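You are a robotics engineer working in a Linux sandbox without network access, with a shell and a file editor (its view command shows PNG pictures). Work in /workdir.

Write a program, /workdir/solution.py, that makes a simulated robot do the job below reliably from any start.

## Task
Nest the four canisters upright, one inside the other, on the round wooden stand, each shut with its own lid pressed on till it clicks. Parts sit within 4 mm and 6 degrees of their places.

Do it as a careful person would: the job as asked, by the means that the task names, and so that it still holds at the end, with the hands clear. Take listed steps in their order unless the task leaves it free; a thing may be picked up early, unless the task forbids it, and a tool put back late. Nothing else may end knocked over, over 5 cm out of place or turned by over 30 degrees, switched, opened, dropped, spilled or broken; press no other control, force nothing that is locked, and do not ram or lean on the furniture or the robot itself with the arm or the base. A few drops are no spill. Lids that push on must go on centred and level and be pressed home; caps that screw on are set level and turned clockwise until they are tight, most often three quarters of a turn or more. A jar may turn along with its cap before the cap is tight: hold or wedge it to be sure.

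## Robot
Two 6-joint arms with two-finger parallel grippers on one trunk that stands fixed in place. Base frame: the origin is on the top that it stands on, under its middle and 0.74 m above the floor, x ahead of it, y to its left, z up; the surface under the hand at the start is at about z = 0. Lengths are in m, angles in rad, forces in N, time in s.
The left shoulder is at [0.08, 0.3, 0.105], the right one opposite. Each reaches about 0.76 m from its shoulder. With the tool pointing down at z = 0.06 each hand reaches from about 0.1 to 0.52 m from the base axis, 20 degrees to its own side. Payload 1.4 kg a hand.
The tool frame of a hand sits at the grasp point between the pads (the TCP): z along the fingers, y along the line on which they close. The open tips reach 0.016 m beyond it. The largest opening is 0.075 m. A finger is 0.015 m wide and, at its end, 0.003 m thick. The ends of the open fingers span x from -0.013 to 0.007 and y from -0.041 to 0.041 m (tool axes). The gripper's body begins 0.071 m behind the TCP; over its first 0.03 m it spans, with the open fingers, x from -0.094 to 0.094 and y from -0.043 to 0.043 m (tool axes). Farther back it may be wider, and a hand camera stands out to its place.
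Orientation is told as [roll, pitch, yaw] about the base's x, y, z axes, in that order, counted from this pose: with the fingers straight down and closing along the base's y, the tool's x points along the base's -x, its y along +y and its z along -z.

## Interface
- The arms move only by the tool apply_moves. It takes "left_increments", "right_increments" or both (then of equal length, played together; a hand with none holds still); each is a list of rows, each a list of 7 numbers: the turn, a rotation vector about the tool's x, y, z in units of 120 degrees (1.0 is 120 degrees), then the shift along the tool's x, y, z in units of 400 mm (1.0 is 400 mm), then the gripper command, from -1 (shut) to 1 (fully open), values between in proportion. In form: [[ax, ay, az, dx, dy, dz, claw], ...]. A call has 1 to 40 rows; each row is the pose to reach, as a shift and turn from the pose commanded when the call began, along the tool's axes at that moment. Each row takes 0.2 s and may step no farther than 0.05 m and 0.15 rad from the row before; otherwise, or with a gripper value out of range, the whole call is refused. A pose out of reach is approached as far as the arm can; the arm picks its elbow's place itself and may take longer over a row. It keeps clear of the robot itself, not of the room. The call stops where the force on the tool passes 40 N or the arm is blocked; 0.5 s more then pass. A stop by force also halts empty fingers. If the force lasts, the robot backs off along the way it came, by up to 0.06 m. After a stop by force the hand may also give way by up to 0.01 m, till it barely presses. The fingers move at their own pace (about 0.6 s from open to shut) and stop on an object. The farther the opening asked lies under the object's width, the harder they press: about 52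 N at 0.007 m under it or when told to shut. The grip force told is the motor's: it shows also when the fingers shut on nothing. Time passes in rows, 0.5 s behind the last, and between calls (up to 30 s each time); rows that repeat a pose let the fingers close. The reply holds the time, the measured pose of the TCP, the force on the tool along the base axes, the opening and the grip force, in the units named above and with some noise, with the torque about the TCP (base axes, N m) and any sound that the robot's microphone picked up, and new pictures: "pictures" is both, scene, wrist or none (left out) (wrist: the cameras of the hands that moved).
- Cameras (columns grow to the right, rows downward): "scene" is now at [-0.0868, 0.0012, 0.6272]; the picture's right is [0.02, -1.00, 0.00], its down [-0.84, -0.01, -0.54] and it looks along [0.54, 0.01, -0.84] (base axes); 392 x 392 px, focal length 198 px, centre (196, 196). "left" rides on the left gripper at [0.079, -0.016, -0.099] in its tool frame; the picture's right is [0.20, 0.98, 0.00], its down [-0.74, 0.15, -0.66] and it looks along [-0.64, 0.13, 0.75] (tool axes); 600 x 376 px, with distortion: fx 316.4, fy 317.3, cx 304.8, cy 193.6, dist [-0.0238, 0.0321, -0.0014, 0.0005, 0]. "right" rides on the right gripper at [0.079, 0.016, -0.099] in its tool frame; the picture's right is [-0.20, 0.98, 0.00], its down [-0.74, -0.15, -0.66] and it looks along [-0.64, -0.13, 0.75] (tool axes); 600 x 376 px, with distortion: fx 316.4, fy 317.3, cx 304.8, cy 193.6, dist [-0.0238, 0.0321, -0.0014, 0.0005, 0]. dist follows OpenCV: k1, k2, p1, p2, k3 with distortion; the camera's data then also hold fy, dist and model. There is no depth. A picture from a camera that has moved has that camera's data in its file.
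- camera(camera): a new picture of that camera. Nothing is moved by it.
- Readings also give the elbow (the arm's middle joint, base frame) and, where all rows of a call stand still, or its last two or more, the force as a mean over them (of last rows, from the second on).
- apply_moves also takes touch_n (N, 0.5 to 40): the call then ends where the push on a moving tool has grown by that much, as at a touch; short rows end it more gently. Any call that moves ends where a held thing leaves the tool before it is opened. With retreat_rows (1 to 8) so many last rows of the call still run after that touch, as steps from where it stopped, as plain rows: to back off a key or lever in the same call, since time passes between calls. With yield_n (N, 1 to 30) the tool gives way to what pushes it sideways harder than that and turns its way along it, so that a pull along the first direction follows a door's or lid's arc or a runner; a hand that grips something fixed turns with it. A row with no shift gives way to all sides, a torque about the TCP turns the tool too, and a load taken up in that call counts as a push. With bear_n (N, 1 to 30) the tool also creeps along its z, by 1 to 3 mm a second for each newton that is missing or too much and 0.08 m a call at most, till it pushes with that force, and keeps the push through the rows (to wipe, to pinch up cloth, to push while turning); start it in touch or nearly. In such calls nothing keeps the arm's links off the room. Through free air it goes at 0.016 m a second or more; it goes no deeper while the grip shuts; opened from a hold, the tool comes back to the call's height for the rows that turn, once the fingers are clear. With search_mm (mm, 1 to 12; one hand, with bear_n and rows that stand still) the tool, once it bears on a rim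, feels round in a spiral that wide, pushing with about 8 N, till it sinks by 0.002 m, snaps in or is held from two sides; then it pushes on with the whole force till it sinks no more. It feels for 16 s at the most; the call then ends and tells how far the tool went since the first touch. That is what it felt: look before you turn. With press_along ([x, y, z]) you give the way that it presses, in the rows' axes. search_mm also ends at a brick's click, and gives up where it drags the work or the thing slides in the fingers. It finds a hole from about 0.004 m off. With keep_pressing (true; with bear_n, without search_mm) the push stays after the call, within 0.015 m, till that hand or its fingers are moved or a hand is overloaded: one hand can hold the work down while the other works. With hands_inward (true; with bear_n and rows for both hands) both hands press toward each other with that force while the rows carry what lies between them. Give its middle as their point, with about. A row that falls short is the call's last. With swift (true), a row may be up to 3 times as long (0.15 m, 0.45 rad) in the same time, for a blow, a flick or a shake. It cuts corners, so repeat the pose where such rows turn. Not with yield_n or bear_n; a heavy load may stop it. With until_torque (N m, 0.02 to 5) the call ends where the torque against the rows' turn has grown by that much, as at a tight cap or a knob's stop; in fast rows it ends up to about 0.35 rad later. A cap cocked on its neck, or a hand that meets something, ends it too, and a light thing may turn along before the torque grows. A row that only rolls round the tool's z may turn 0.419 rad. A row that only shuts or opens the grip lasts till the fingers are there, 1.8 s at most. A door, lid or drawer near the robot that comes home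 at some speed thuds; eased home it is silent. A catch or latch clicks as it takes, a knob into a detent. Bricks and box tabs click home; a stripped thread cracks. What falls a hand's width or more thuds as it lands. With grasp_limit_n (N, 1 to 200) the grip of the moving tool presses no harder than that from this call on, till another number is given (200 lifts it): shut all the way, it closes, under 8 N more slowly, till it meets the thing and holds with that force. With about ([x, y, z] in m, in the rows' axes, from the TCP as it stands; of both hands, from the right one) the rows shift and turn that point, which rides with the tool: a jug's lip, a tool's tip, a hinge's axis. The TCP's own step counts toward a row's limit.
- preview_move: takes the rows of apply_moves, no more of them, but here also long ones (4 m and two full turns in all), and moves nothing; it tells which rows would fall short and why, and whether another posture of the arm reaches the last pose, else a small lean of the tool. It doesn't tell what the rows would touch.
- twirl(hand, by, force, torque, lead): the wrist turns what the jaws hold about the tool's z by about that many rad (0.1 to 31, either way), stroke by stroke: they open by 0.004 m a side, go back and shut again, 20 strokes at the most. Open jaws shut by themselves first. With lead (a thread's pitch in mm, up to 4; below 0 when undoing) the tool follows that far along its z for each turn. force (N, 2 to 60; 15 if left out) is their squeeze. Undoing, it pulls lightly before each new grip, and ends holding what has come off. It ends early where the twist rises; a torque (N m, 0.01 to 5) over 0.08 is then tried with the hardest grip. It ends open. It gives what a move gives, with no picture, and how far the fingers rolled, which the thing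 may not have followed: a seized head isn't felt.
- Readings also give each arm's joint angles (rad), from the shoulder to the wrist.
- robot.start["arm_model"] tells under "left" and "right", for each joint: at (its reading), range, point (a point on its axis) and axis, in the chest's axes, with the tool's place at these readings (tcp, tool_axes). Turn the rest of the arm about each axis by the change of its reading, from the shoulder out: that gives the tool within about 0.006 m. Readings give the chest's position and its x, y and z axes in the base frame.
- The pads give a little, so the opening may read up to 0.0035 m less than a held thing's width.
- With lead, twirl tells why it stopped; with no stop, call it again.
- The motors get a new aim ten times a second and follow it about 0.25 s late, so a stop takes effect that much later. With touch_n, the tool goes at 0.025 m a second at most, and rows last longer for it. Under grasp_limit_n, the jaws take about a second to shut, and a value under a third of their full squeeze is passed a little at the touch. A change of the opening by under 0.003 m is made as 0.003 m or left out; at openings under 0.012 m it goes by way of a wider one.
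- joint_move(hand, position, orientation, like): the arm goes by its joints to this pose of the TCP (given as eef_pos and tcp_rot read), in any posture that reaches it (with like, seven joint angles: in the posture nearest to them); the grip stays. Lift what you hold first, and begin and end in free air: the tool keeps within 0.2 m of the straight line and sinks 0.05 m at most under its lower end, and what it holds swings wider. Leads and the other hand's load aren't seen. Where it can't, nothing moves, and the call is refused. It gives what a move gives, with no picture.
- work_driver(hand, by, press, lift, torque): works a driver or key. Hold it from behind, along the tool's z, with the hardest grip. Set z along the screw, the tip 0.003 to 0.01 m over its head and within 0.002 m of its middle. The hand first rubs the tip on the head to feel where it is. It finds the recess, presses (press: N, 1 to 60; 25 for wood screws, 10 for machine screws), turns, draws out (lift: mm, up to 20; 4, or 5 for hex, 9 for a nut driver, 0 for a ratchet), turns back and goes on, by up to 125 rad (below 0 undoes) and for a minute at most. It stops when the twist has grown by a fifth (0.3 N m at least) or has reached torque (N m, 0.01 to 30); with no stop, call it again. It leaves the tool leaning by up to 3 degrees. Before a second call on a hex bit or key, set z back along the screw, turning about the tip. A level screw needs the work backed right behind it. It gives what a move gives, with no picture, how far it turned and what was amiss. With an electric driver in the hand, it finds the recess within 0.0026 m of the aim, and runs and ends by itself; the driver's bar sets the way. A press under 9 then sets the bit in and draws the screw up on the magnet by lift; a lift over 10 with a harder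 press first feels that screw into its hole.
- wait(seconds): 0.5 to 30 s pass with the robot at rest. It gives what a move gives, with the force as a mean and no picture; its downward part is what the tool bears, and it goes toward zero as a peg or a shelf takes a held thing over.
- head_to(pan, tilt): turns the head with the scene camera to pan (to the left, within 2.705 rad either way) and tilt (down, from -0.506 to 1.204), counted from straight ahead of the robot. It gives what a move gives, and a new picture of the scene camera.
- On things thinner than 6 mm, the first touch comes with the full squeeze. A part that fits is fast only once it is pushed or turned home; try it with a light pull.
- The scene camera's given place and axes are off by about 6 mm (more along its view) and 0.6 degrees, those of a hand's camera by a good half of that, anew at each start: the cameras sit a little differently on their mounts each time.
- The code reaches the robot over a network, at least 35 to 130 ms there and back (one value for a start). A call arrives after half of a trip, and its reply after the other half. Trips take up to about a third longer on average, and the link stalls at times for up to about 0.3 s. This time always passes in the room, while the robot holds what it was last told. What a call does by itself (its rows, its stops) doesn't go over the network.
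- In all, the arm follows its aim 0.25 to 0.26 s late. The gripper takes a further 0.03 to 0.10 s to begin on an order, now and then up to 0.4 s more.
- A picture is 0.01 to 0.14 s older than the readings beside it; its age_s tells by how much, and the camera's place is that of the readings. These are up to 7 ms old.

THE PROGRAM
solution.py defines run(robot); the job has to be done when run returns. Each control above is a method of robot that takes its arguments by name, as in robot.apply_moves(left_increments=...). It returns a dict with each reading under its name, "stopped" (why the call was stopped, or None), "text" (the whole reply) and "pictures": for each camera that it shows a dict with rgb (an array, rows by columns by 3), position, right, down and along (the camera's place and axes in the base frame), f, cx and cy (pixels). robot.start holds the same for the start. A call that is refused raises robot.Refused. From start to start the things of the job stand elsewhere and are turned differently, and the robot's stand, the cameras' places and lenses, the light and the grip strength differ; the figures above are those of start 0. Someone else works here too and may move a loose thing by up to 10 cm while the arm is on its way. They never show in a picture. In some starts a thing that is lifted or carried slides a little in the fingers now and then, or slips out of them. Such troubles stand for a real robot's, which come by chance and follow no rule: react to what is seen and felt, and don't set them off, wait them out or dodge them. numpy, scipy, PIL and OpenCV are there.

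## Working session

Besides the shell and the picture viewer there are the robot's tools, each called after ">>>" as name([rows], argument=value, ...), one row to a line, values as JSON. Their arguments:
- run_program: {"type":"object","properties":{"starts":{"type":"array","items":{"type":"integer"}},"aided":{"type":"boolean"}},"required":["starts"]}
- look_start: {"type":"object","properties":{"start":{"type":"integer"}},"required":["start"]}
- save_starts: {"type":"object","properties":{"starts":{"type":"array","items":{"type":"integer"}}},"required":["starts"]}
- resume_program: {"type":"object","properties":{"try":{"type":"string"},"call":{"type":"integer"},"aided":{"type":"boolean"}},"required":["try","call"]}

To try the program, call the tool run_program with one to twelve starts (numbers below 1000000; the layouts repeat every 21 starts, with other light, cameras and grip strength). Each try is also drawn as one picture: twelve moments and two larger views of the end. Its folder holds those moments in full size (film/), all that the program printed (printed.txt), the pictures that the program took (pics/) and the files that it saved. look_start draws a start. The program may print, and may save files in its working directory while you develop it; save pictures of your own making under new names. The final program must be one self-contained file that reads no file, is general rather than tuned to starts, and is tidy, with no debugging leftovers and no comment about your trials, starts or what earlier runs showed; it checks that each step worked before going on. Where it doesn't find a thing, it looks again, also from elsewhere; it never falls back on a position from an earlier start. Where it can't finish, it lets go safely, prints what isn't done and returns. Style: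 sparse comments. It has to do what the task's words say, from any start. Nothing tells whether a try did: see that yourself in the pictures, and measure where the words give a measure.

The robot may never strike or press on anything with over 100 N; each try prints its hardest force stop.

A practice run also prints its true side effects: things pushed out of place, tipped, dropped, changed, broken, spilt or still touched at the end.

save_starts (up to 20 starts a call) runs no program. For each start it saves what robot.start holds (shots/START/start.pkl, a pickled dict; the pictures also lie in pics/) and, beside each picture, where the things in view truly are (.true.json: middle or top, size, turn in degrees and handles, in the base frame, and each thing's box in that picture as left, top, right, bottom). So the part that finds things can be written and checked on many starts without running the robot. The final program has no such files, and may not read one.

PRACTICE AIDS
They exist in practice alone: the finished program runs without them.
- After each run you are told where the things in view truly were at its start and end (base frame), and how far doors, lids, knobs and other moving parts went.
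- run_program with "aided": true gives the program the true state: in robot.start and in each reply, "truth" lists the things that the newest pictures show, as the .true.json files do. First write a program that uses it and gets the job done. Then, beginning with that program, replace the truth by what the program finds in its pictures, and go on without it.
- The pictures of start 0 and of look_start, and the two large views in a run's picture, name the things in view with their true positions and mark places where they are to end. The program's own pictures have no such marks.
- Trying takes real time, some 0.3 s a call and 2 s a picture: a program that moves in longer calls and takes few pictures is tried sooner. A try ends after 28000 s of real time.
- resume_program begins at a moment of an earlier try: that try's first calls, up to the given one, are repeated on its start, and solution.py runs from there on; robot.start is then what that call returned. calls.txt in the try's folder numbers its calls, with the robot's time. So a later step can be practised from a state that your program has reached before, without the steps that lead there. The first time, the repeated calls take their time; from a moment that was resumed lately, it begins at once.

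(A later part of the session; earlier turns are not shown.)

```bash
cd /workdir; cat dev/list.txt; cat dev/jl.py; cat dev/lg.py; cat dev/mock.py; cat solution.py; ls runs; ls runs/010_start7
```

```text
0 L [0.3962, 0.2957, 0.1154] R [0.3979, -0.2958, 0.1206] [0.016, 0.995] [-0.0868  0.0012  0.6272] 198.1 [-0.0001, 0.0001, 0.1048]
     wooden stand [0.465, -0.042, 0.011] [0.196, 0.196, 0.022] 0
     flour canister [0.174, -0.15, 0.062] [0.156, 0.156, 0.123] 0
     sugar canister [0.195, 0.091, 0.048] [0.124, 0.124, 0.096] 0
     coffee canister [0.243, 0.283, 0.035] [0.092, 0.092, 0.069] 0
     tea canister [0.487, -0.395, 0.021] [0.06, 0.06, 0.042] 0
     large canister lid [0.485, 0.16, 0.014] [0.164, 0.164, 0.028] 0
     medium canister lid [0.537, -0.239, 0.014] [0.132, 0.132, 0.028] 0
     small canister lid [0.607, -0.439, 0.014] [0.1, 0.1, 0.028] 0
     tiny canister lid [0.458, 0.323, 0.014] [0.068, 0.068, 0.028] 0
1 L [0.1887, 0.628, 0.1127] R [0.397, -0.2959, 0.1208] [0.387, 0.902] [-0.0868  0.0299  0.6342] 179.0 [0.0002, 0.0001, 0.1051]
     wooden stand [0.375, 0.25, 0.011] [0.196, 0.196, 0.022] 0
     flour canister [0.631, 0.381, 0.062] [0.156, 0.156, 0.123] 0
     sugar canister [0.55, -0.002, 0.048] [0.124, 0.124, 0.096] 0
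     coffee canister [0.436, -0.195, 0.035] [0.092, 0.092, 0.069] 0
     tea canister [0.496, 0.644, 0.021] [0.06, 0.06, 0.042] 0
     large canister lid [0.332, 0.012, 0.014] [0.164, 0.164, 0.028] 0
     medium canister lid [0.402, 0.466, 0.014] [0.132, 0.132, 0.028] 0
     small canister lid [0.131, 0.531, 0.014] [0.1, 0.1, 0.028] 0
     tiny canister lid [0.259, -0.206, 0.014] [0.068, 0.068, 0.028] 0
2 L [0.3977, 0.296, 0.1159] R [0.1858, -0.5265, 0.123] [-0.265, 0.976] [-0.0882 -0.0195  0.6287] 200.2 [0.0, -0.0, 0.1051]
     wooden stand [0.425, -0.15, 0.011] [0.196, 0.196, 0.022] 0
     flour canister [0.305, -0.407, 0.062] [0.156, 0.156, 0.123] 0
     sugar canister [0.21, -0.068, 0.048] [0.124, 0.124, 0.096] 0
     coffee canister [0.296, 0.178, 0.035] [0.092, 0.092, 0.069] 0
     tea canister [0.37, -0.591, 0.021] [0.06, 0.06, 0.042] 0
     large canister lid [0.608, 0.06, 0.014] [0.164, 0.164, 0.028] 0
     medium canister lid [0.563, -0.347, 0.014] [0.132, 0.132, 0.028] 0
     small canister lid [0.483, -0.485, 0.014] [0.1, 0.1, 0.028] 0
     tiny canister lid [0.507, 0.284, 0.014] [0.068, 0.068, 0.028] 0
3 L [0.1872, 0.6261, 0.1184] R [0.3973, -0.2963, 0.1208] [0.288, 0.827] [-0.0802  0.0237  0.6403] 159.9 [0.0001, -0.0, 0.1051]
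     wooden stand [0.38, 0.248, 0.011] [0.196, 0.196, 0.022] 0
     flour canister [0.474, 0.466, 0.062] [0.156, 0.156, 0.123] 0
     sugar canister [0.618, 0.17, 0.048] [0.124, 0.124, 0.096] 0
     coffee canister [0.44, 0.011, 0.035] [0.092, 0.092, 0.069] 0
     tea canister [0.369, 0.613, 0.021] [0.06, 0.06, 0.042] 0
     large canister lid [0.26, 0.028, 0.014] [0.164, 0.164, 0.028] 0
     medium canister lid [0.286, 0.435, 0.014] [0.132, 0.132, 0.028] 0
     small canister lid [0.214, 0.598, 0.014] [0.1, 0.1, 0.028] 0
     tiny canister lid [0.414, -0.218, 0.014] [0.068, 0.068, 0.028] 0
4 L [0.3971, 0.2954, 0.122] R [0.3973, -0.2963, 0.124] [-0.239, 1.031] [-0.0913 -0.0168  0.6246] 181.9 [-0.0001, -0.0, 0.105]
     wooden stand [0.404, -0.162, 0.011] [0.196, 0.196, 0.022] 0
     flour canister [0.333, -0.405, 0.062] [0.156, 0.156, 0.123] 0
     sugar canister [0.165, -0.104, 0.048] [0.124, 0.124, 0.096] 0
     coffee canister [0.087, 0.084, 0.035] [0.092, 0.092, 0.069] 0
     tea canister [0.666, -0.404, 0.021] [0.06, 0.06, 0.042] 0
     large canister lid [0.309, 0.038, 0.014] [0.164, 0.164, 0.028] 0
     medium canister lid [0.597, -0.053, 0.014] [0.132, 0.132, 0.028] 0
     small canister lid [0.696, -0.263, 0.014] [0.1, 0.1, 0.028] 0
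     tiny canister lid [0.285, 0.221, 0.014] [0.068, 0.068, 0.028] 0
5 L [0.3951, 0.296, 0.1185] R [0.1773, -0.5344, 0.1203] [-0.284, 1.094] [-0.0965 -0.0187  0.6203] 186.6 [-0.0, 0.0001, 0.105]
     wooden stand [0.459, -0.156, 0.011] [0.196, 0.196, 0.022] 0
     flour canister [0.314, -0.404, 0.062] [0.156, 0.156, 0.123] 0
     sugar canister [0.166, -0.075, 0.048] [0.124, 0.124, 0.096] 0
     coffee canister [0.389, 0.183, 0.035] [0.092, 0.092, 0.069] 0
     tea canister [0.396, -0.593, 0.021] [0.06, 0.06, 0.042] 0
     large canister lid [0.678, 0.001, 0.014] [0.164, 0.164, 0.028] 0
     medium canister lid [0.505, -0.335, 0.014] [0.132, 0.132, 0.028] 0
     small canister lid [0.559, -0.484, 0.014] [0.1, 0.1, 0.028] 0
     tiny canister lid [0.523, 0.171, 0.014] [0.068, 0.068, 0.028] 0
6 L [0.3978, 0.2958, 0.1237] R [0.1882, -0.6282, 0.1189] [-0.372, 1.059] [-0.096  -0.025   0.6227] 149.5 [-0.0001, 0.0001, 0.1051]
     wooden stand [0.375, -0.2, 0.011] [0.196, 0.196, 0.022] 0
     flour canister [0.279, -0.415, 0.062] [0.156, 0.156, 0.123] 0
     sugar canister [0.162, -0.113, 0.048] [0.124, 0.124, 0.096] 0
     coffee canister [0.288, 0.109, 0.035] [0.092, 0.092, 0.069] 0
     tea canister [0.305, -0.642, 0.021] [0.06, 0.06, 0.042] 0
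     large canister lid [0.458, 0.003, 0.014] [0.164, 0.164, 0.028] 0
     medium canister lid [0.458, -0.393, 0.014] [0.132, 0.132, 0.028] 0
     small canister lid [0.517, -0.552, 0.014] [0.1, 0.1, 0.028] 0
     tiny canister lid [0.463, 0.183, 0.014] [0.068, 0.068, 0.028] 0
7 L [0.397, 0.2956, 0.1153] R [0.1887, -0.6286, 0.1182] [-0.291, 0.915] [-0.0851 -0.0224  0.6332] 171.8 [-0.0, 0.0001, 0.105]
     wooden stand [0.425, -0.25, 0.011] [0.196, 0.196, 0.022] 0
     flour canister [0.218, -0.404, 0.062] [0.156, 0.156, 0.123] 0
     sugar canister [0.242, -0.145, 0.048] [0.124, 0.124, 0.096] 0
     coffee canister [0.364, 0.207, 0.035] [0.092, 0.092, 0.069] 0
     tea canister [0.305, -0.649, 0.021] [0.06, 0.06, 0.042] 0
     large canister lid [0.449, -0.003, 0.014] [0.164, 0.164, 0.028] 0
     medium canister lid [0.541, -0.441, 0.014] [0.132, 0.132, 0.028] 0
     small canister lid [0.582, -0.613, 0.014] [0.1, 0.1, 0.028] 0
     tiny canister lid [0.545, 0.163, 0.014] [0.068, 0.068, 0.028] 0
8 L [0.1894, 0.6272, 0.1128] R [0.3975, -0.2961, 0.1205] [0.264, 0.883] [-0.0825  0.0209  0.6358] 166.4 [0.0, -0.0, 0.1051]
     wooden stand [0.372, 0.251, 0.011] [0.196, 0.196, 0.022] 0
     flour canister [0.477, 0.477, 0.062] [0.156, 0.156, 0.123] 0
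     sugar canister [0.575, 0.194, 0.048] [0.124, 0.124, 0.096] 0
     coffee canister [0.542, -0.091, 0.035] [0.092, 0.092, 0.069] 0
     tea canister [0.434, 0.633, 0.021] [0.06, 0.06, 0.042] 0
     large canister lid [0.247, 0.03, 0.014] [0.164, 0.164, 0.028] 0
     medium canister lid [0.295, 0.435, 0.014] [0.132, 0.132, 0.028] 0
     small canister lid [0.296, 0.606, 0.014] [0.1, 0.1, 0.028] 0
     tiny canister lid [0.183, -0.145, 0.014] [0.068, 0.068, 0.028] 0
9 L [0.3966, 0.2957, 0.109] R [0.1879, -0.6284, 0.1215] [-0.377, 0.894] [-0.0859 -0.0294  0.6347] 187.2 [-0.0, -0.0001, 0.105]
     wooden stand [0.331, -0.2, 0.011] [0.196, 0.196, 0.022] 0
     flour canister [0.572, -0.116, 0.062] [0.156, 0.156, 0.123] 0
     sugar canister [0.48, -0.382, 0.048] [0.124, 0.124, 0.096] 0
     coffee canister [0.375, -0.605, 0.035] [0.092, 0.092, 0.069] 0
     tea canister [0.566, 0.056, 0.021] [0.06, 0.06, 0.042] 0
     large canister lid [0.281, -0.424, 0.014] [0.164, 0.164, 0.028] 0
     medium canister lid [0.328, 0.008, 0.014] [0.132, 0.132, 0.028] 0
     small canister lid [0.514, 0.183, 0.014] [0.1, 0.1, 0.028] 0
     tiny canister lid [0.232, -0.601, 0.014] [0.068, 0.068, 0.028] 0
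10 L [0.3946, 0.296, 0.1162] R [0.1884, -0.6287, 0.1185] [-0.361, 0.857] [-0.0836 -0.0289  0.6379] 180.2 [-0.0, -0.0001, 0.1052]
     wooden stand [0.425, -0.25, 0.011] [0.196, 0.196, 0.022] 0
     flour canister [0.203, -0.42, 0.062] [0.156, 0.156, 0.123] 0
     sugar canister [0.242, -0.125, 0.048] [0.124, 0.124, 0.096] 0
     coffee canister [0.341, 0.131, 0.035] [0.092, 0.092, 0.069] 0
     tea canister [0.29, -0.576, 0.021] [0.06, 0.06, 0.042] 0
     large canister lid [0.559, -0.025, 0.014] [0.164, 0.164, 0.028] 0
     medium canister lid [0.551, -0.439, 0.014] [0.132, 0.132, 0.028] 0
     small canister lid [0.656, -0.59, 0.014] [0.1, 0.1, 0.028] 0
     tiny canister lid [0.49, 0.209, 0.014] [0.068, 0.068, 0.028] 0
11 L [0.396, 0.2959, 0.115] R [0.1884, -0.6275, 0.1192] [-0.302, 1.002] [-0.0905 -0.0216  0.6267] 177.0 [-0.0, 0.0, 0.1048]
     wooden stand [0.424, -0.213, 0.011] [0.196, 0.196, 0.022] 0
     flour canister [0.312, -0.459, 0.062] [0.156, 0.156, 0.123] 0
     sugar canister [0.212, -0.166, 0.048] [0.124, 0.124, 0.096] 0
     coffee canister [0.152, 0.002, 0.035] [0.092, 0.092, 0.069] 0
     tea canister [0.741, -0.571, 0.021] [0.06, 0.06, 0.042] 0
     large canister lid [0.354, 0.055, 0.014] [0.164, 0.164, 0.028] 0
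     medium canister lid [0.541, -0.408, 0.014] [0.132, 0.132, 0.028] 0
     small canister lid [0.745, -0.333, 0.014] [0.1, 0.1, 0.028] 0
     tiny canister lid [0.088, 0.117, 0.014] [0.068, 0.068, 0.028] 0
12 L [0.3972, 0.2958, 0.115] R [0.3973, -0.296, 0.1203] [-0.461, 1.012] [-0.0956 -0.032   0.6259] 182.0 [0.0, 0.0002, 0.105]
     wooden stand [0.281, -0.272, 0.011] [0.196, 0.196, 0.022] 0
     flour canister [0.567, -0.092, 0.062] [0.156, 0.156, 0.123] 0
     sugar canister [0.582, -0.431, 0.048] [0.124, 0.124, 0.096] 0
     coffee canister [0.481, -0.617, 0.035] [0.092, 0.092, 0.069] 0
     tea canister [0.448, 0.109, 0.021] [0.06, 0.06, 0.042] 0
     large canister lid [0.223, -0.534, 0.014] [0.164, 0.164, 0.028] 0
     medium canister lid [0.155, -0.055, 0.014] [0.132, 0.132, 0.028] 0
     small canister lid [0.185, 0.135, 0.014] [0.1, 0.1, 0.028] 0
     tiny canister lid [0.173, -0.746, 0.014] [0.068, 0.068, 0.028] 0
13 L [0.1593, 0.541, 0.1237] R [0.3975, -0.2963, 0.1208] [0.382, 0.97] [-0.0905  0.0279  0.6291] 159.8 [0.0001, 0.0001, 0.1049]
     wooden stand [0.494, 0.272, 0.011] [0.196, 0.196, 0.022] 0
     flour canister [0.281, 0.293, 0.062] [0.156, 0.156, 0.123] 0
     sugar canister [0.3, 0.474, 0.048] [0.124, 0.124, 0.096] 0
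     coffee canister [0.358, 0.69, 0.035] [0.092, 0.092, 0.069] 0
     tea canister [0.293, -0.049, 0.021] [0.06, 0.06, 0.042] 0
     large canister lid [0.512, 0.496, 0.014] [0.164, 0.164, 0.028] 0
     medium canister lid [0.47, 0.061, 0.014] [0.132, 0.132, 0.028] 0
     small canister lid [0.163, 0.113, 0.014] [0.1, 0.1, 0.028] 0
     tiny canister lid [0.499, 0.749, 0.014] [0.068, 0.068, 0.028] 0
14 L [0.3943, 0.2957, 0.1171] R [0.3974, -0.2961, 0.1205] [-0.255, 0.895] [-0.0831 -0.02    0.6348] 146.7 [0.0001, 0.0001, 0.1049]
     wooden stand [0.407, -0.159, 0.011] [0.196, 0.196, 0.022] 0
     flour canister [0.418, -0.505, 0.062] [0.156, 0.156, 0.123] 0
     sugar canister [0.243, -0.307, 0.048] [0.124, 0.124, 0.096] 0
     coffee canister [0.168, -0.107, 0.035] [0.092, 0.092, 0.069] 0
     tea canister [0.591, -0.56, 0.021] [0.06, 0.06, 0.042] 0
     large canister lid [0.341, 0.085, 0.014] [0.164, 0.164, 0.028] 0
     medium canister lid [0.612, -0.241, 0.014] [0.132, 0.132, 0.028] 0
     small canister lid [0.825, -0.394, 0.014] [0.1, 0.1, 0.028] 0
     tiny canister lid [0.195, 0.181, 0.014] [0.068, 0.068, 0.028] 0
15 L [0.3961, 0.2966, 0.1158] R [0.3967, -0.2959, 0.1206] [-0.325, 1.004] [-0.0912 -0.0232  0.6266] 182.3 [-0.0, -0.0001, 0.1049]
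     wooden stand [0.325, -0.2, 0.011] [0.196, 0.196, 0.022] 0
     flour canister [0.543, 0.043, 0.062] [0.156, 0.156, 0.123] 0
     sugar canister [0.515, -0.189, 0.048] [0.124, 0.124, 0.096] 0
     coffee canister [0.178, -0.622, 0.035] [0.092, 0.092, 0.069] 0
     tea canister [0.406, 0.267, 0.021] [0.06, 0.06, 0.042] 0
     large canister lid [0.222, -0.445, 0.014] [0.164, 0.164, 0.028] 0
     medium canister lid [0.171, 0.032, 0.014] [0.132, 0.132, 0.028] 0
     small canister lid [0.189, 0.206, 0.014] [0.1, 0.1, 0.028] 0
     tiny canister lid [0.407, -0.445, 0.014] [0.068, 0.068, 0.028] 0
16 L [0.1872, 0.6268, 0.1152] R [0.3975, -0.2954, 0.1208] [0.456, 0.881] [-0.088   0.0353  0.6359] 163.2 [0.0001, 0.0, 0.1051]
     wooden stand [0.375, 0.25, 0.011] [0.196, 0.196, 0.022] 0
     flour canister [0.503, 0.477, 0.062] [0.156, 0.156, 0.123] 0
     sugar canister [0.668, 0.168, 0.048] [0.124, 0.124, 0.096] 0
     coffee canister [0.448, 0.032, 0.035] [0.092, 0.092, 0.069] 0
     tea canister [0.538, 0.632, 0.021] [0.06, 0.06, 0.042] 0
     large canister lid [0.263, 0.045, 0.014] [0.164, 0.164, 0.028] 0
     medium canister lid [0.319, 0.47, 0.014] [0.132, 0.132, 0.028] 0
     small canister lid [0.216, 0.697, 0.014] [0.1, 0.1, 0.028] 0
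     tiny canister lid [0.212, -0.148, 0.014] [0.068, 0.068, 0.028] 0
17 L [0.3965, 0.2956, 0.115] R [0.1881, -0.6289, 0.1185] [-0.257, 0.902] [-0.0836 -0.0201  0.6343] 166.1 [-0.0001, 0.0001, 0.1048]
     wooden stand [0.375, -0.25, 0.011] [0.196, 0.196, 0.022] 0
     flour canister [0.518, 0.015, 0.062] [0.156, 0.156, 0.123] 0
     sugar canister [0.587, -0.308, 0.048] [0.124, 0.124, 0.096] 0
     coffee canister [0.438, -0.473, 0.035] [0.092, 0.092, 0.069] 0
     tea canister [0.429, 0.157, 0.021] [0.06, 0.06, 0.042] 0
     large canister lid [0.299, -0.451, 0.014] [0.164, 0.164, 0.028] 0
     medium canister lid [0.158, -0.158, 0.014] [0.132, 0.132, 0.028] 0
     small canister lid [0.154, 0.06, 0.014] [0.1, 0.1, 0.028] 0
     tiny canister lid [0.416, -0.647, 0.014] [0.068, 0.068, 0.028] 0
18 L [0.3957, 0.2962, 0.1151] R [0.3972, -0.2966, 0.1205] [-0.546, 0.855] [-0.0901 -0.0424  0.6381] 189.2 [-0.0001, -0.0001, 0.1049]
     wooden stand [0.4, -0.353, 0.011] [0.196, 0.196, 0.022] 0
     flour canister [0.522, -0.143, 0.062] [0.156, 0.156, 0.123] 0
     sugar canister [0.647, -0.445, 0.048] [0.124, 0.124, 0.096] 0
     coffee canister [0.465, -0.558, 0.035] [0.092, 0.092, 0.069] 0
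     tea canister [0.461, 0.02, 0.021] [0.06, 0.06, 0.042] 0
     large canister lid [0.264, -0.568, 0.014] [0.164, 0.164, 0.028] 0
     medium canister lid [0.257, -0.158, 0.014] [0.132, 0.132, 0.028] 0
     small canister lid [0.321, 0.005, 0.014] [0.1, 0.1, 0.028] 0
     tiny canister lid [0.235, -0.722, 0.014] [0.068, 0.068, 0.028] 0
19 L [0.3964, 0.2955, 0.1132] R [0.1876, -0.628, 0.1186] [-0.318, 1.031] [-0.0929 -0.0221  0.6245] 148.1 [0.0001, 0.0, 0.105]
     wooden stand [0.325, -0.2, 0.011] [0.196, 0.196, 0.022] 0
     flour canister [0.624, -0.075, 0.062] [0.156, 0.156, 0.123] 0
     sugar canister [0.54, -0.267, 0.048] [0.124, 0.124, 0.096] 0
     coffee canister [0.417, -0.475, 0.035] [0.092, 0.092, 0.069] 0
     tea canister [0.361, 0.243, 0.021] [0.06, 0.06, 0.042] 0
     large canister lid [0.237, -0.417, 0.014] [0.164, 0.164, 0.028] 0
     medium canister lid [0.19, -0.001, 0.014] [0.132, 0.132, 0.028] 0
     small canister lid [0.201, 0.165, 0.014] [0.1, 0.1, 0.028] 0
     tiny canister lid [0.2, -0.639, 0.014] [0.068, 0.068, 0.028] 0
20 L [0.3963, 0.2957, 0.1155] R [0.3969, -0.296, 0.1214] [0.389, 0.942] [-0.0892  0.029   0.6311] 149.5 [0.0002, 0.0001, 0.105]
     wooden stand [0.371, 0.264, 0.011] [0.196, 0.196, 0.022] 0
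     flour canister [0.465, 0.515, 0.062] [0.156, 0.156, 0.123] 0
     sugar canister [0.63, 0.122, 0.048] [0.124, 0.124, 0.096] 0
     coffee canister [0.471, -0.173, 0.035] [0.092, 0.092, 0.069] 0
< truncated lines 206-241 >
...8] R [0.3972, -0.2964, 0.1206] [0.319, 0.871] [-0.0832  0.0253  0.6367] 196.3 [0.0001, -0.0, 0.105]
     wooden stand [0.38, 0.248, 0.011] [0.196, 0.196, 0.022] 0
     flour canister [0.474, 0.466, 0.062] [0.156, 0.156, 0.123] 0
     sugar canister [0.618, 0.17, 0.048] [0.124, 0.124, 0.096] 0
     coffee canister [0.44, 0.011, 0.035] [0.092, 0.092, 0.069] 0
     tea canister [0.369, 0.613, 0.021] [0.06, 0.06, 0.042] 0
     large canister lid [0.26, 0.028, 0.014] [0.164, 0.164, 0.028] 0
     medium canister lid [0.286, 0.435, 0.014] [0.132, 0.132, 0.028] 0
     small canister lid [0.214, 0.598, 0.014] [0.1, 0.1, 0.028] 0
     tiny canister lid [0.414, -0.218, 0.014] [0.068, 0.068, 0.028] 0
25 L [0.3971, 0.2954, 0.1222] R [0.3968, -0.2962, 0.1241] [-0.208, 1.103] [-0.0959 -0.0136  0.6198] 165.3 [0.0002, -0.0001, 0.1051]
     wooden stand [0.404, -0.162, 0.011] [0.196, 0.196, 0.022] 0
     flour canister [0.333, -0.405, 0.062] [0.156, 0.156, 0.123] 0
     sugar canister [0.165, -0.104, 0.048] [0.124, 0.124, 0.096] 0
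     coffee canister [0.087, 0.084, 0.035] [0.092, 0.092, 0.069] 0
     tea canister [0.666, -0.404, 0.021] [0.06, 0.06, 0.042] 0
     large canister lid [0.309, 0.038, 0.014] [0.164, 0.164, 0.028] 0
     medium canister lid [0.597, -0.053, 0.014] [0.132, 0.132, 0.028] 0
     small canister lid [0.696, -0.263, 0.014] [0.1, 0.1, 0.028] 0
     tiny canister lid [0.285, 0.221, 0.014] [0.068, 0.068, 0.028] 0
27 L [0.3979, 0.2957, 0.1238] R [0.1877, -0.6279, 0.1226] [-0.356, 1.094] [-0.0979 -0.023   0.6203] 189.9 [-0.0001, -0.0001, 0.1049]
     wooden stand [0.375, -0.2, 0.011] [0.196, 0.196, 0.022] 0
     flour canister [0.279, -0.415, 0.062] [0.156, 0.156, 0.123] 0
     sugar canister [0.162, -0.113, 0.048] [0.124, 0.124, 0.096] 0
     coffee canister [0.288, 0.109, 0.035] [0.092, 0.092, 0.069] 0
     tea canister [0.305, -0.642, 0.021] [0.06, 0.06, 0.042] 0
     large canister lid [0.458, 0.003, 0.014] [0.164, 0.164, 0.028] 0
     medium canister lid [0.458, -0.393, 0.014] [0.132, 0.132, 0.028] 0
     small canister lid [0.517, -0.552, 0.014] [0.1, 0.1, 0.028] 0
     tiny canister lid [0.463, 0.183, 0.014] [0.068, 0.068, 0.028] 0
28 L [0.3972, 0.2955, 0.1152] R [0.1886, -0.6285, 0.1183] [-0.318, 0.85] [-0.082  -0.0256  0.6385] 179.6 [-0.0001, -0.0, 0.1051]
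     wooden stand [0.425, -0.25, 0.011] [0.196, 0.196, 0.022] 0
     flour canister [0.218, -0.404, 0.062] [0.156, 0.156, 0.123] 0
     sugar canister [0.242, -0.145, 0.048] [0.124, 0.124, 0.096] 0
     coffee canister [0.364, 0.207, 0.035] [0.092, 0.092, 0.069] 0
     tea canister [0.305, -0.649, 0.021] [0.06, 0.06, 0.042] 0
     large canister lid [0.449, -0.003, 0.014] [0.164, 0.164, 0.028] 0
     medium canister lid [0.541, -0.441, 0.014] [0.132, 0.132, 0.028] 0
     small canister lid [0.582, -0.613, 0.014] [0.1, 0.1, 0.028] 0
     tiny canister lid [0.545, 0.163, 0.014] [0.068, 0.068, 0.028] 0
29 L [0.1888, 0.6262, 0.1198] R [0.3972, -0.2959, 0.1205] [0.361, 1.045] [-0.0948  0.0247  0.6236] 177.9 [-0.0001, -0.0001, 0.105]
     wooden stand [0.372, 0.251, 0.011] [0.196, 0.196, 0.022] 0
     flour canister [0.477, 0.477, 0.062] [0.156, 0.156, 0.123] 0
     sugar canister [0.575, 0.194, 0.048] [0.124, 0.124, 0.096] 0
     coffee canister [0.542, -0.091, 0.035] [0.092, 0.092, 0.069] 0
     tea canister [0.434, 0.633, 0.021] [0.06, 0.06, 0.042] 0
     large canister lid [0.247, 0.03, 0.014] [0.164, 0.164, 0.028] 0
     medium canister lid [0.295, 0.435, 0.014] [0.132, 0.132, 0.028] 0
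     small canister lid [0.296, 0.606, 0.014] [0.1, 0.1, 0.028] 0
     tiny canister lid [0.183, -0.145, 0.014] [0.068, 0.068, 0.028] 0
30 L [0.3963, 0.2958, 0.109] R [0.188, -0.6284, 0.1214] [-0.389, 0.846] [-0.0839 -0.0313  0.6388] 174.0 [0.0002, -0.0, 0.1051]
     wooden stand [0.331, -0.2, 0.011] [0.196, 0.196, 0.022] 0
     flour canister [0.572, -0.116, 0.062] [0.156, 0.156, 0.123] 0
     sugar canister [0.48, -0.382, 0.048] [0.124, 0.124, 0.096] 0
     coffee canister [0.375, -0.605, 0.035] [0.092, 0.092, 0.069] 0
     tea canister [0.566, 0.056, 0.021] [0.06, 0.06, 0.042] 0
     large canister lid [0.281, -0.424, 0.014] [0.164, 0.164, 0.028] 0
     medium canister lid [0.328, 0.008, 0.014] [0.132, 0.132, 0.028] 0
     small canister lid [0.514, 0.183, 0.014] [0.1, 0.1, 0.028] 0
     tiny canister lid [0.232, -0.601, 0.014] [0.068, 0.068, 0.028] 0
31 L [0.3947, 0.2959, 0.116] R [0.1881, -0.6284, 0.1185] [-0.332, 1.019] [-0.0923 -0.0233  0.6255] 170.1 [0.0, -0.0001, 0.1051]
     wooden stand [0.425, -0.25, 0.011] [0.196, 0.196, 0.022] 0
     flour canister [0.203, -0.42, 0.062] [0.156, 0.156, 0.123] 0
     sugar canister [0.242, -0.125, 0.048] [0.124, 0.124, 0.096] 0
     coffee canister [0.341, 0.131, 0.035] [0.092, 0.092, 0.069] 0
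     tea canister [0.29, -0.576, 0.021] [0.06, 0.06, 0.042] 0
     large canister lid [0.559, -0.025, 0.014] [0.164, 0.164, 0.028] 0
     medium canister lid [0.551, -0.439, 0.014] [0.132, 0.132, 0.028] 0
     small canister lid [0.656, -0.59, 0.014] [0.1, 0.1, 0.028] 0
     tiny canister lid [0.49, 0.209, 0.014] [0.068, 0.068, 0.028] 0
32 L [0.3961, 0.2958, 0.1148] R [0.1894, -0.6255, 0.1259] [-0.342, 1.019] [-0.0926 -0.024   0.6255] 186.4 [-0.0, 0.0001, 0.105]
     wooden stand [0.424, -0.213, 0.011] [0.196, 0.196, 0.022] 0
     flour canister [0.312, -0.459, 0.062] [0.156, 0.156, 0.123] 0
     sugar canister [0.212, -0.166, 0.048] [0.124, 0.124, 0.096] 0
     coffee canister [0.152, 0.002, 0.035] [0.092, 0.092, 0.069] 0
     tea canister [0.741, -0.571, 0.021] [0.06, 0.06, 0.042] 0
     large canister lid [0.354, 0.055, 0.014] [0.164, 0.164, 0.028] 0
     medium canister lid [0.541, -0.408, 0.014] [0.132, 0.132, 0.028] 0
     small canister lid [0.745, -0.333, 0.014] [0.1, 0.1, 0.028] 0
     tiny canister lid [0.088, 0.117, 0.014] [0.068, 0.068, 0.028] 0
33 L [0.3973, 0.2959, 0.115] R [0.3974, -0.2959, 0.12] [-0.463, 1.018] [-0.0959 -0.032   0.6256] 187.1 [0.0003, 0.0001, 0.1051]
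     wooden stand [0.281, -0.272, 0.011] [0.196, 0.196, 0.022] 0
     flour canister [0.567, -0.092, 0.062] [0.156, 0.156, 0.123] 0
     sugar canister [0.582, -0.431, 0.048] [0.124, 0.124, 0.096] 0
     coffee canister [0.481, -0.617, 0.035] [0.092, 0.092, 0.069] 0
     tea canister [0.448, 0.109, 0.021] [0.06, 0.06, 0.042] 0
     large canister lid [0.223, -0.534, 0.014] [0.164, 0.164, 0.028] 0
     medium canister lid [0.155, -0.055, 0.014] [0.132, 0.132, 0.028] 0
     small canister lid [0.185, 0.135, 0.014] [0.1, 0.1, 0.028] 0
     tiny canister lid [0.173, -0.746, 0.014] [0.068, 0.068, 0.028] 0
34 L [0.1595, 0.5412, 0.1237] R [0.3975, -0.2963, 0.1205] [0.506, 0.878] [-0.0897  0.039   0.6362] 155.0 [0.0001, 0.0001, 0.105]
     wooden stand [0.494, 0.272, 0.011] [0.196, 0.196, 0.022] 0
     flour canister [0.281, 0.293, 0.062] [0.156, 0.156, 0.123] 0
     sugar canister [0.3, 0.474, 0.048] [0.124, 0.124, 0.096] 0
     coffee canister [0.358, 0.69, 0.035] [0.092, 0.092, 0.069] 0
     tea canister [0.293, -0.049, 0.021] [0.06, 0.06, 0.042] 0
     large canister lid [0.512, 0.496, 0.014] [0.164, 0.164, 0.028] 0
     medium canister lid [0.47, 0.061, 0.014] [0.132, 0.132, 0.028] 0
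     small canister lid [0.163, 0.113, 0.014] [0.1, 0.1, 0.028] 0
     tiny canister lid [0.499, 0.749, 0.014] [0.068, 0.068, 0.028] 0
35 L [0.3943, 0.2958, 0.117] R [0.3973, -0.2962, 0.1207] [-0.258, 1.072] [-0.0944 -0.0174  0.6219] 161.2 [-0.0002, 0.0, 0.1052]
     wooden stand [0.407, -0.159, 0.011] [0.196, 0.196, 0.022] 0
     flour canister [0.418, -0.505, 0.062] [0.156, 0.156, 0.123] 0
     sugar canister [0.243, -0.307, 0.048] [0.124, 0.124, 0.096] 0
     coffee canister [0.168, -0.107, 0.035] [0.092, 0.092, 0.069] 0
     tea canister [0.591, -0.56, 0.021] [0.06, 0.06, 0.042] 0
     large canister lid [0.341, 0.085, 0.014] [0.164, 0.164, 0.028] 0
     medium canister lid [0.612, -0.241, 0.014] [0.132, 0.132, 0.028] 0
     small canister lid [0.825, -0.394, 0.014] [0.1, 0.1, 0.028] 0
     tiny canister lid [0.195, 0.181, 0.014] [0.068, 0.068, 0.028] 0
36 L [0.396, 0.2967, 0.1157] R [0.3972, -0.2959, 0.1209] [-0.274, 1.012] [-0.0906 -0.0195  0.626 ] 162.9 [0.0003, 0.0001, 0.105]
     wooden stand [0.325, -0.2, 0.011] [0.196, 0.196, 0.022] 0
     flour canister [0.543, 0.043, 0.062] [0.156, 0.156, 0.123] 0
     sugar canister [0.515, -0.189, 0.048] [0.124, 0.124, 0.096] 0
     coffee canister [0.178, -0.622, 0.035] [0.092, 0.092, 0.069] 0
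     tea canister [0.406, 0.267, 0.021] [0.06, 0.06, 0.042] 0
     large canister lid [0.222, -0.445, 0.014] [0.164, 0.164, 0.028] 0
     medium canister lid [0.171, 0.032, 0.014] [0.132, 0.132, 0.028] 0
     small canister lid [0.189, 0.206, 0.014] [0.1, 0.1, 0.028] 0
     tiny canister lid [0.407, -0.445, 0.014] [0.068, 0.068, 0.028] 0
37 L [0.1871, 0.6266, 0.115] R [0.3974, -0.2955, 0.1209] [0.412, 1.054] [-0.0967  0.0277  0.6229] 158.4 [-0.0001, -0.0001, 0.1051]
     wooden stand [0.375, 0.25, 0.011] [0.196, 0.196, 0.022] 0
     flour canister [0.503, 0.477, 0.062] [0.156, 0.156, 0.123] 0
     sugar canister [0.668, 0.168, 0.048] [0.124, 0.124, 0.096] 0
     coffee canister [0.448, 0.032, 0.035] [0.092, 0.092, 0.069] 0
     tea canister [0.538, 0.632, 0.021] [0.06, 0.06, 0.042] 0
     large canister lid [0.263, 0.045, 0.014] [0.164, 0.164, 0.028] 0
     medium canister lid [0.319, 0.47, 0.014] [0.132, 0.132, 0.028] 0
     small canister lid [0.216, 0.697, 0.014] [0.1, 0.1, 0.028] 0
     tiny canister lid [0.212, -0.148, 0.014] [0.068, 0.068, 0.028] 0
38 L [0.3962, 0.2957, 0.115] R [0.1882, -0.6287, 0.1184] [-0.302, 1.035] [-0.0927 -0.021   0.6244] 195.3 [0.0, -0.0, 0.1049]
     wooden stand [0.375, -0.25, 0.011] [0.196, 0.196, 0.022] 0
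     flour canister [0.518, 0.015, 0.062] [0.156, 0.156, 0.123] 0
     sugar canister [0.587, -0.308, 0.048] [0.124, 0.124, 0.096] 0
     coffee canister [0.438, -0.473, 0.035] [0.092, 0.092, 0.069] 0
     tea canister [0.429, 0.157, 0.021] [0.06, 0.06, 0.042] 0
     large canister lid [0.299, -0.451, 0.014] [0.164, 0.164, 0.028] 0
     medium canister lid [0.158, -0.158, 0.014] [0.132, 0.132, 0.028] 0
     small canister lid [0.154, 0.06, 0.014] [0.1, 0.1, 0.028] 0
     tiny canister lid [0.416, -0.647, 0.014] [0.068, 0.068, 0.028] 0
39 L [0.3958, 0.296, 0.1152] R [0.3971, -0.2969, 0.1207] [-0.604, 1.012] [-0.1008 -0.0408  0.6259] 153.9 [0.0, -0.0001, 0.1049]
     wooden stand [0.4, -0.353, 0.011] [0.196, 0.196, 0.022] 0
     flour canister [0.522, -0.143, 0.062] [0.156, 0.156, 0.123] 0
     sugar canister [0.647, -0.445, 0.048] [0.124, 0.124, 0.096] 0
     coffee canister [0.465, -0.558, 0.035] [0.092, 0.092, 0.069] 0
     tea canister [0.461, 0.02, 0.021] [0.06, 0.06, 0.042] 0
     large canister lid [0.264, -0.568, 0.014] [0.164, 0.164, 0.028] 0
     medium canister lid [0.257, -0.158, 0.014] [0.132, 0.132, 0.028] 0
     small canister lid [0.321, 0.005, 0.014] [0.1, 0.1, 0.028] 0
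     tiny canister lid [0.235, -0.722, 0.014] [0.068, 0.068, 0.028] 0
from harness import *
def track(run,h):
    L=pickle.load(open(f'/workdir/runs/{run}/log.pkl','rb'));a=Arm(h,Belief());out=[];cmd=None
    for i,(n,k,r) in enumerate(L):
        a.read(r)
        if n=='joint_move' and k['hand']==h: cmd=(np.array(k['position']),Rotation.from_euler('xyz',k['orientation']).as_matrix()@DOWN)
        rows=k.get(h+'_increments');path=None
        if rows and cmd:
            R=np.array(rows);P=cmd[0]+R[:,3:6]*.4@cmd[1].T;A=cmd[1]@turn(R[:,:3]*2*np.pi/3);cmd=(P[-1],A[-1]);path=a.solve(P,A)[0]
        if cmd: out.append((i,r['time_s'],a.solve(*cmd)[0],a.joints.copy(),path))
    return out
if __name__=='__main__':
    o=track(sys.argv[1],sys.argv[2]);q0=None
    for (i,t,c,q,p),(_,t0,c0,q0,_) in zip(o[1:],o):
        if int(sys.argv[3])<=i<=int(sys.argv[4]): print(i,'%.1f'%(t-t0),0 if p is None else len(p),'dc',(c-c0)*1e3,'dq',(q-q0)*1e3,'lag',(c-q)*1e3)
import pickle,sys,numpy as np
np.set_printoptions(precision=1,suppress=True,linewidth=200)
L=pickle.load(open(f'/workdir/runs/{sys.argv[1]}/log.pkl','rb'));h=sys.argv[2];names=sys.argv[5:]
for i in range(int(sys.argv[3]),min(len(L),int(sys.argv[4])+1)):
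    n,k,r=L[i];rows=k.get(h+'_increments')
    print(i,n[:5],len(rows) if rows else '',np.array(rows[-1][3:6])*400 if rows else '',np.array(r[h+'_eef_pos'])*1e3,np.degrees(r[h+'_tcp_rot']),'w%.1f'%(r[h+'_gripper_width']*1e3),r[h+'_contact_force'],r['time_s'],r.get('stopped') or '',r.get('heard') or '',*[(t['name'][:4],t['centre'],t['tilt']) for t in r.get('truth',[]) if t['name'].split()[0] in names])
"""Kinematic mock: perfect perception, teleporting things; tests the planner."""
from harness import *
import harness,json
class MockRobot:
    class Refused(Exception): pass
    def __init__(s,start): s.start=start
def layout(s):
    T={KEY[t['name'].split()[0]]:np.array(t['centre'])*[1,1,0] for t in json.load(open(f'/workdir/shots/{s}/pics/000_scene.true.json'))['things']}
    return T
class Mock(Worker):
    def __init__(s,seed,T):
        super().__init__(MockRobot(pickle.load(open(f'/workdir/shots/{seed%21}/start.pkl','rb'))));s.notes=[];s.T=T
    def survey(s):
        for n,p in s.T.items(): s.belief.put(s.things[n],p,.001);s.things[n].confirmed=True
        for a in s.arms:
            a.joints=a.command=a.posture(*a.poses(a.lookout(1.65*a.side,.22,.21)[None]))[0][0];a.calibrated=a.parked=a.in_step=True
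        footprints = [s.belief.place(thing) + ring(thing.radius, 0, around(16)) for thing in s.belief.present]
        s.table = ConvexHull(np.vstack(footprints + [arm.base for arm in s.arms])[:, :2]).equations
        s.main = s.nearest_arm(s.things['stand'])
    def drive(s,arm,places,axes,afresh=False):
        j,room=arm.posture(places,axes,1)
        if room.min()<-.005: s.notes.append('ROOM%.3f'%room.min())
        arm.joints=arm.command=j[-1]
    def bear_down(s,arm,f): return {'heard':'snap'}
    def set_grip(s,arm,o): arm.grip=o;arm.opening=o if o else s.w
    def look(s,*a): return True
    def check_scene(s): pass
    def touch_down(s,arm,seat,yaw,h): s.hover(arm,seat,yaw,0*UP,.001);return 0
    def pick(s,arm,hold,yaw):
        s.w=hold.width;s.notes.append('%s:%s/%.2f'%(arm.name[0],hold.thing.name[:3],hold.pitch));super().pick(arm,hold,yaw)
    def deliver(s,arm,seat):
        if not isinstance(seat,Thing): s.notes[-1]+='>(%.2f,%.2f)'%tuple(seat[:2])
        super().deliver(arm,seat)
if __name__=='__main__':
    for s in map(int,sys.argv[1:]):
        w=Mock(s,layout(s%21));t0=time.time()
        try: w.work()
        except Trouble as e: w.notes.append('TROUBLE '+str(e))
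        print(s,'OK ' if not w.undone() else 'FAIL',' '.join(w.notes),'%.0fs'%(time.time()-t0),flush=True)
import sys; sys.path.insert(0,'/workdir/dev')
import harness
harness.instrument()
def run(robot):
    harness.main(robot)
002_start1
004_start0
005_start0
006_start0
007_start0
007_start17
007_start3
008_start0
008_start10
008_start14
009_start7
010_start7
calls.txt
film
film.png
log.pkl
notes.txt
pics
printed.txt
solution.py
```

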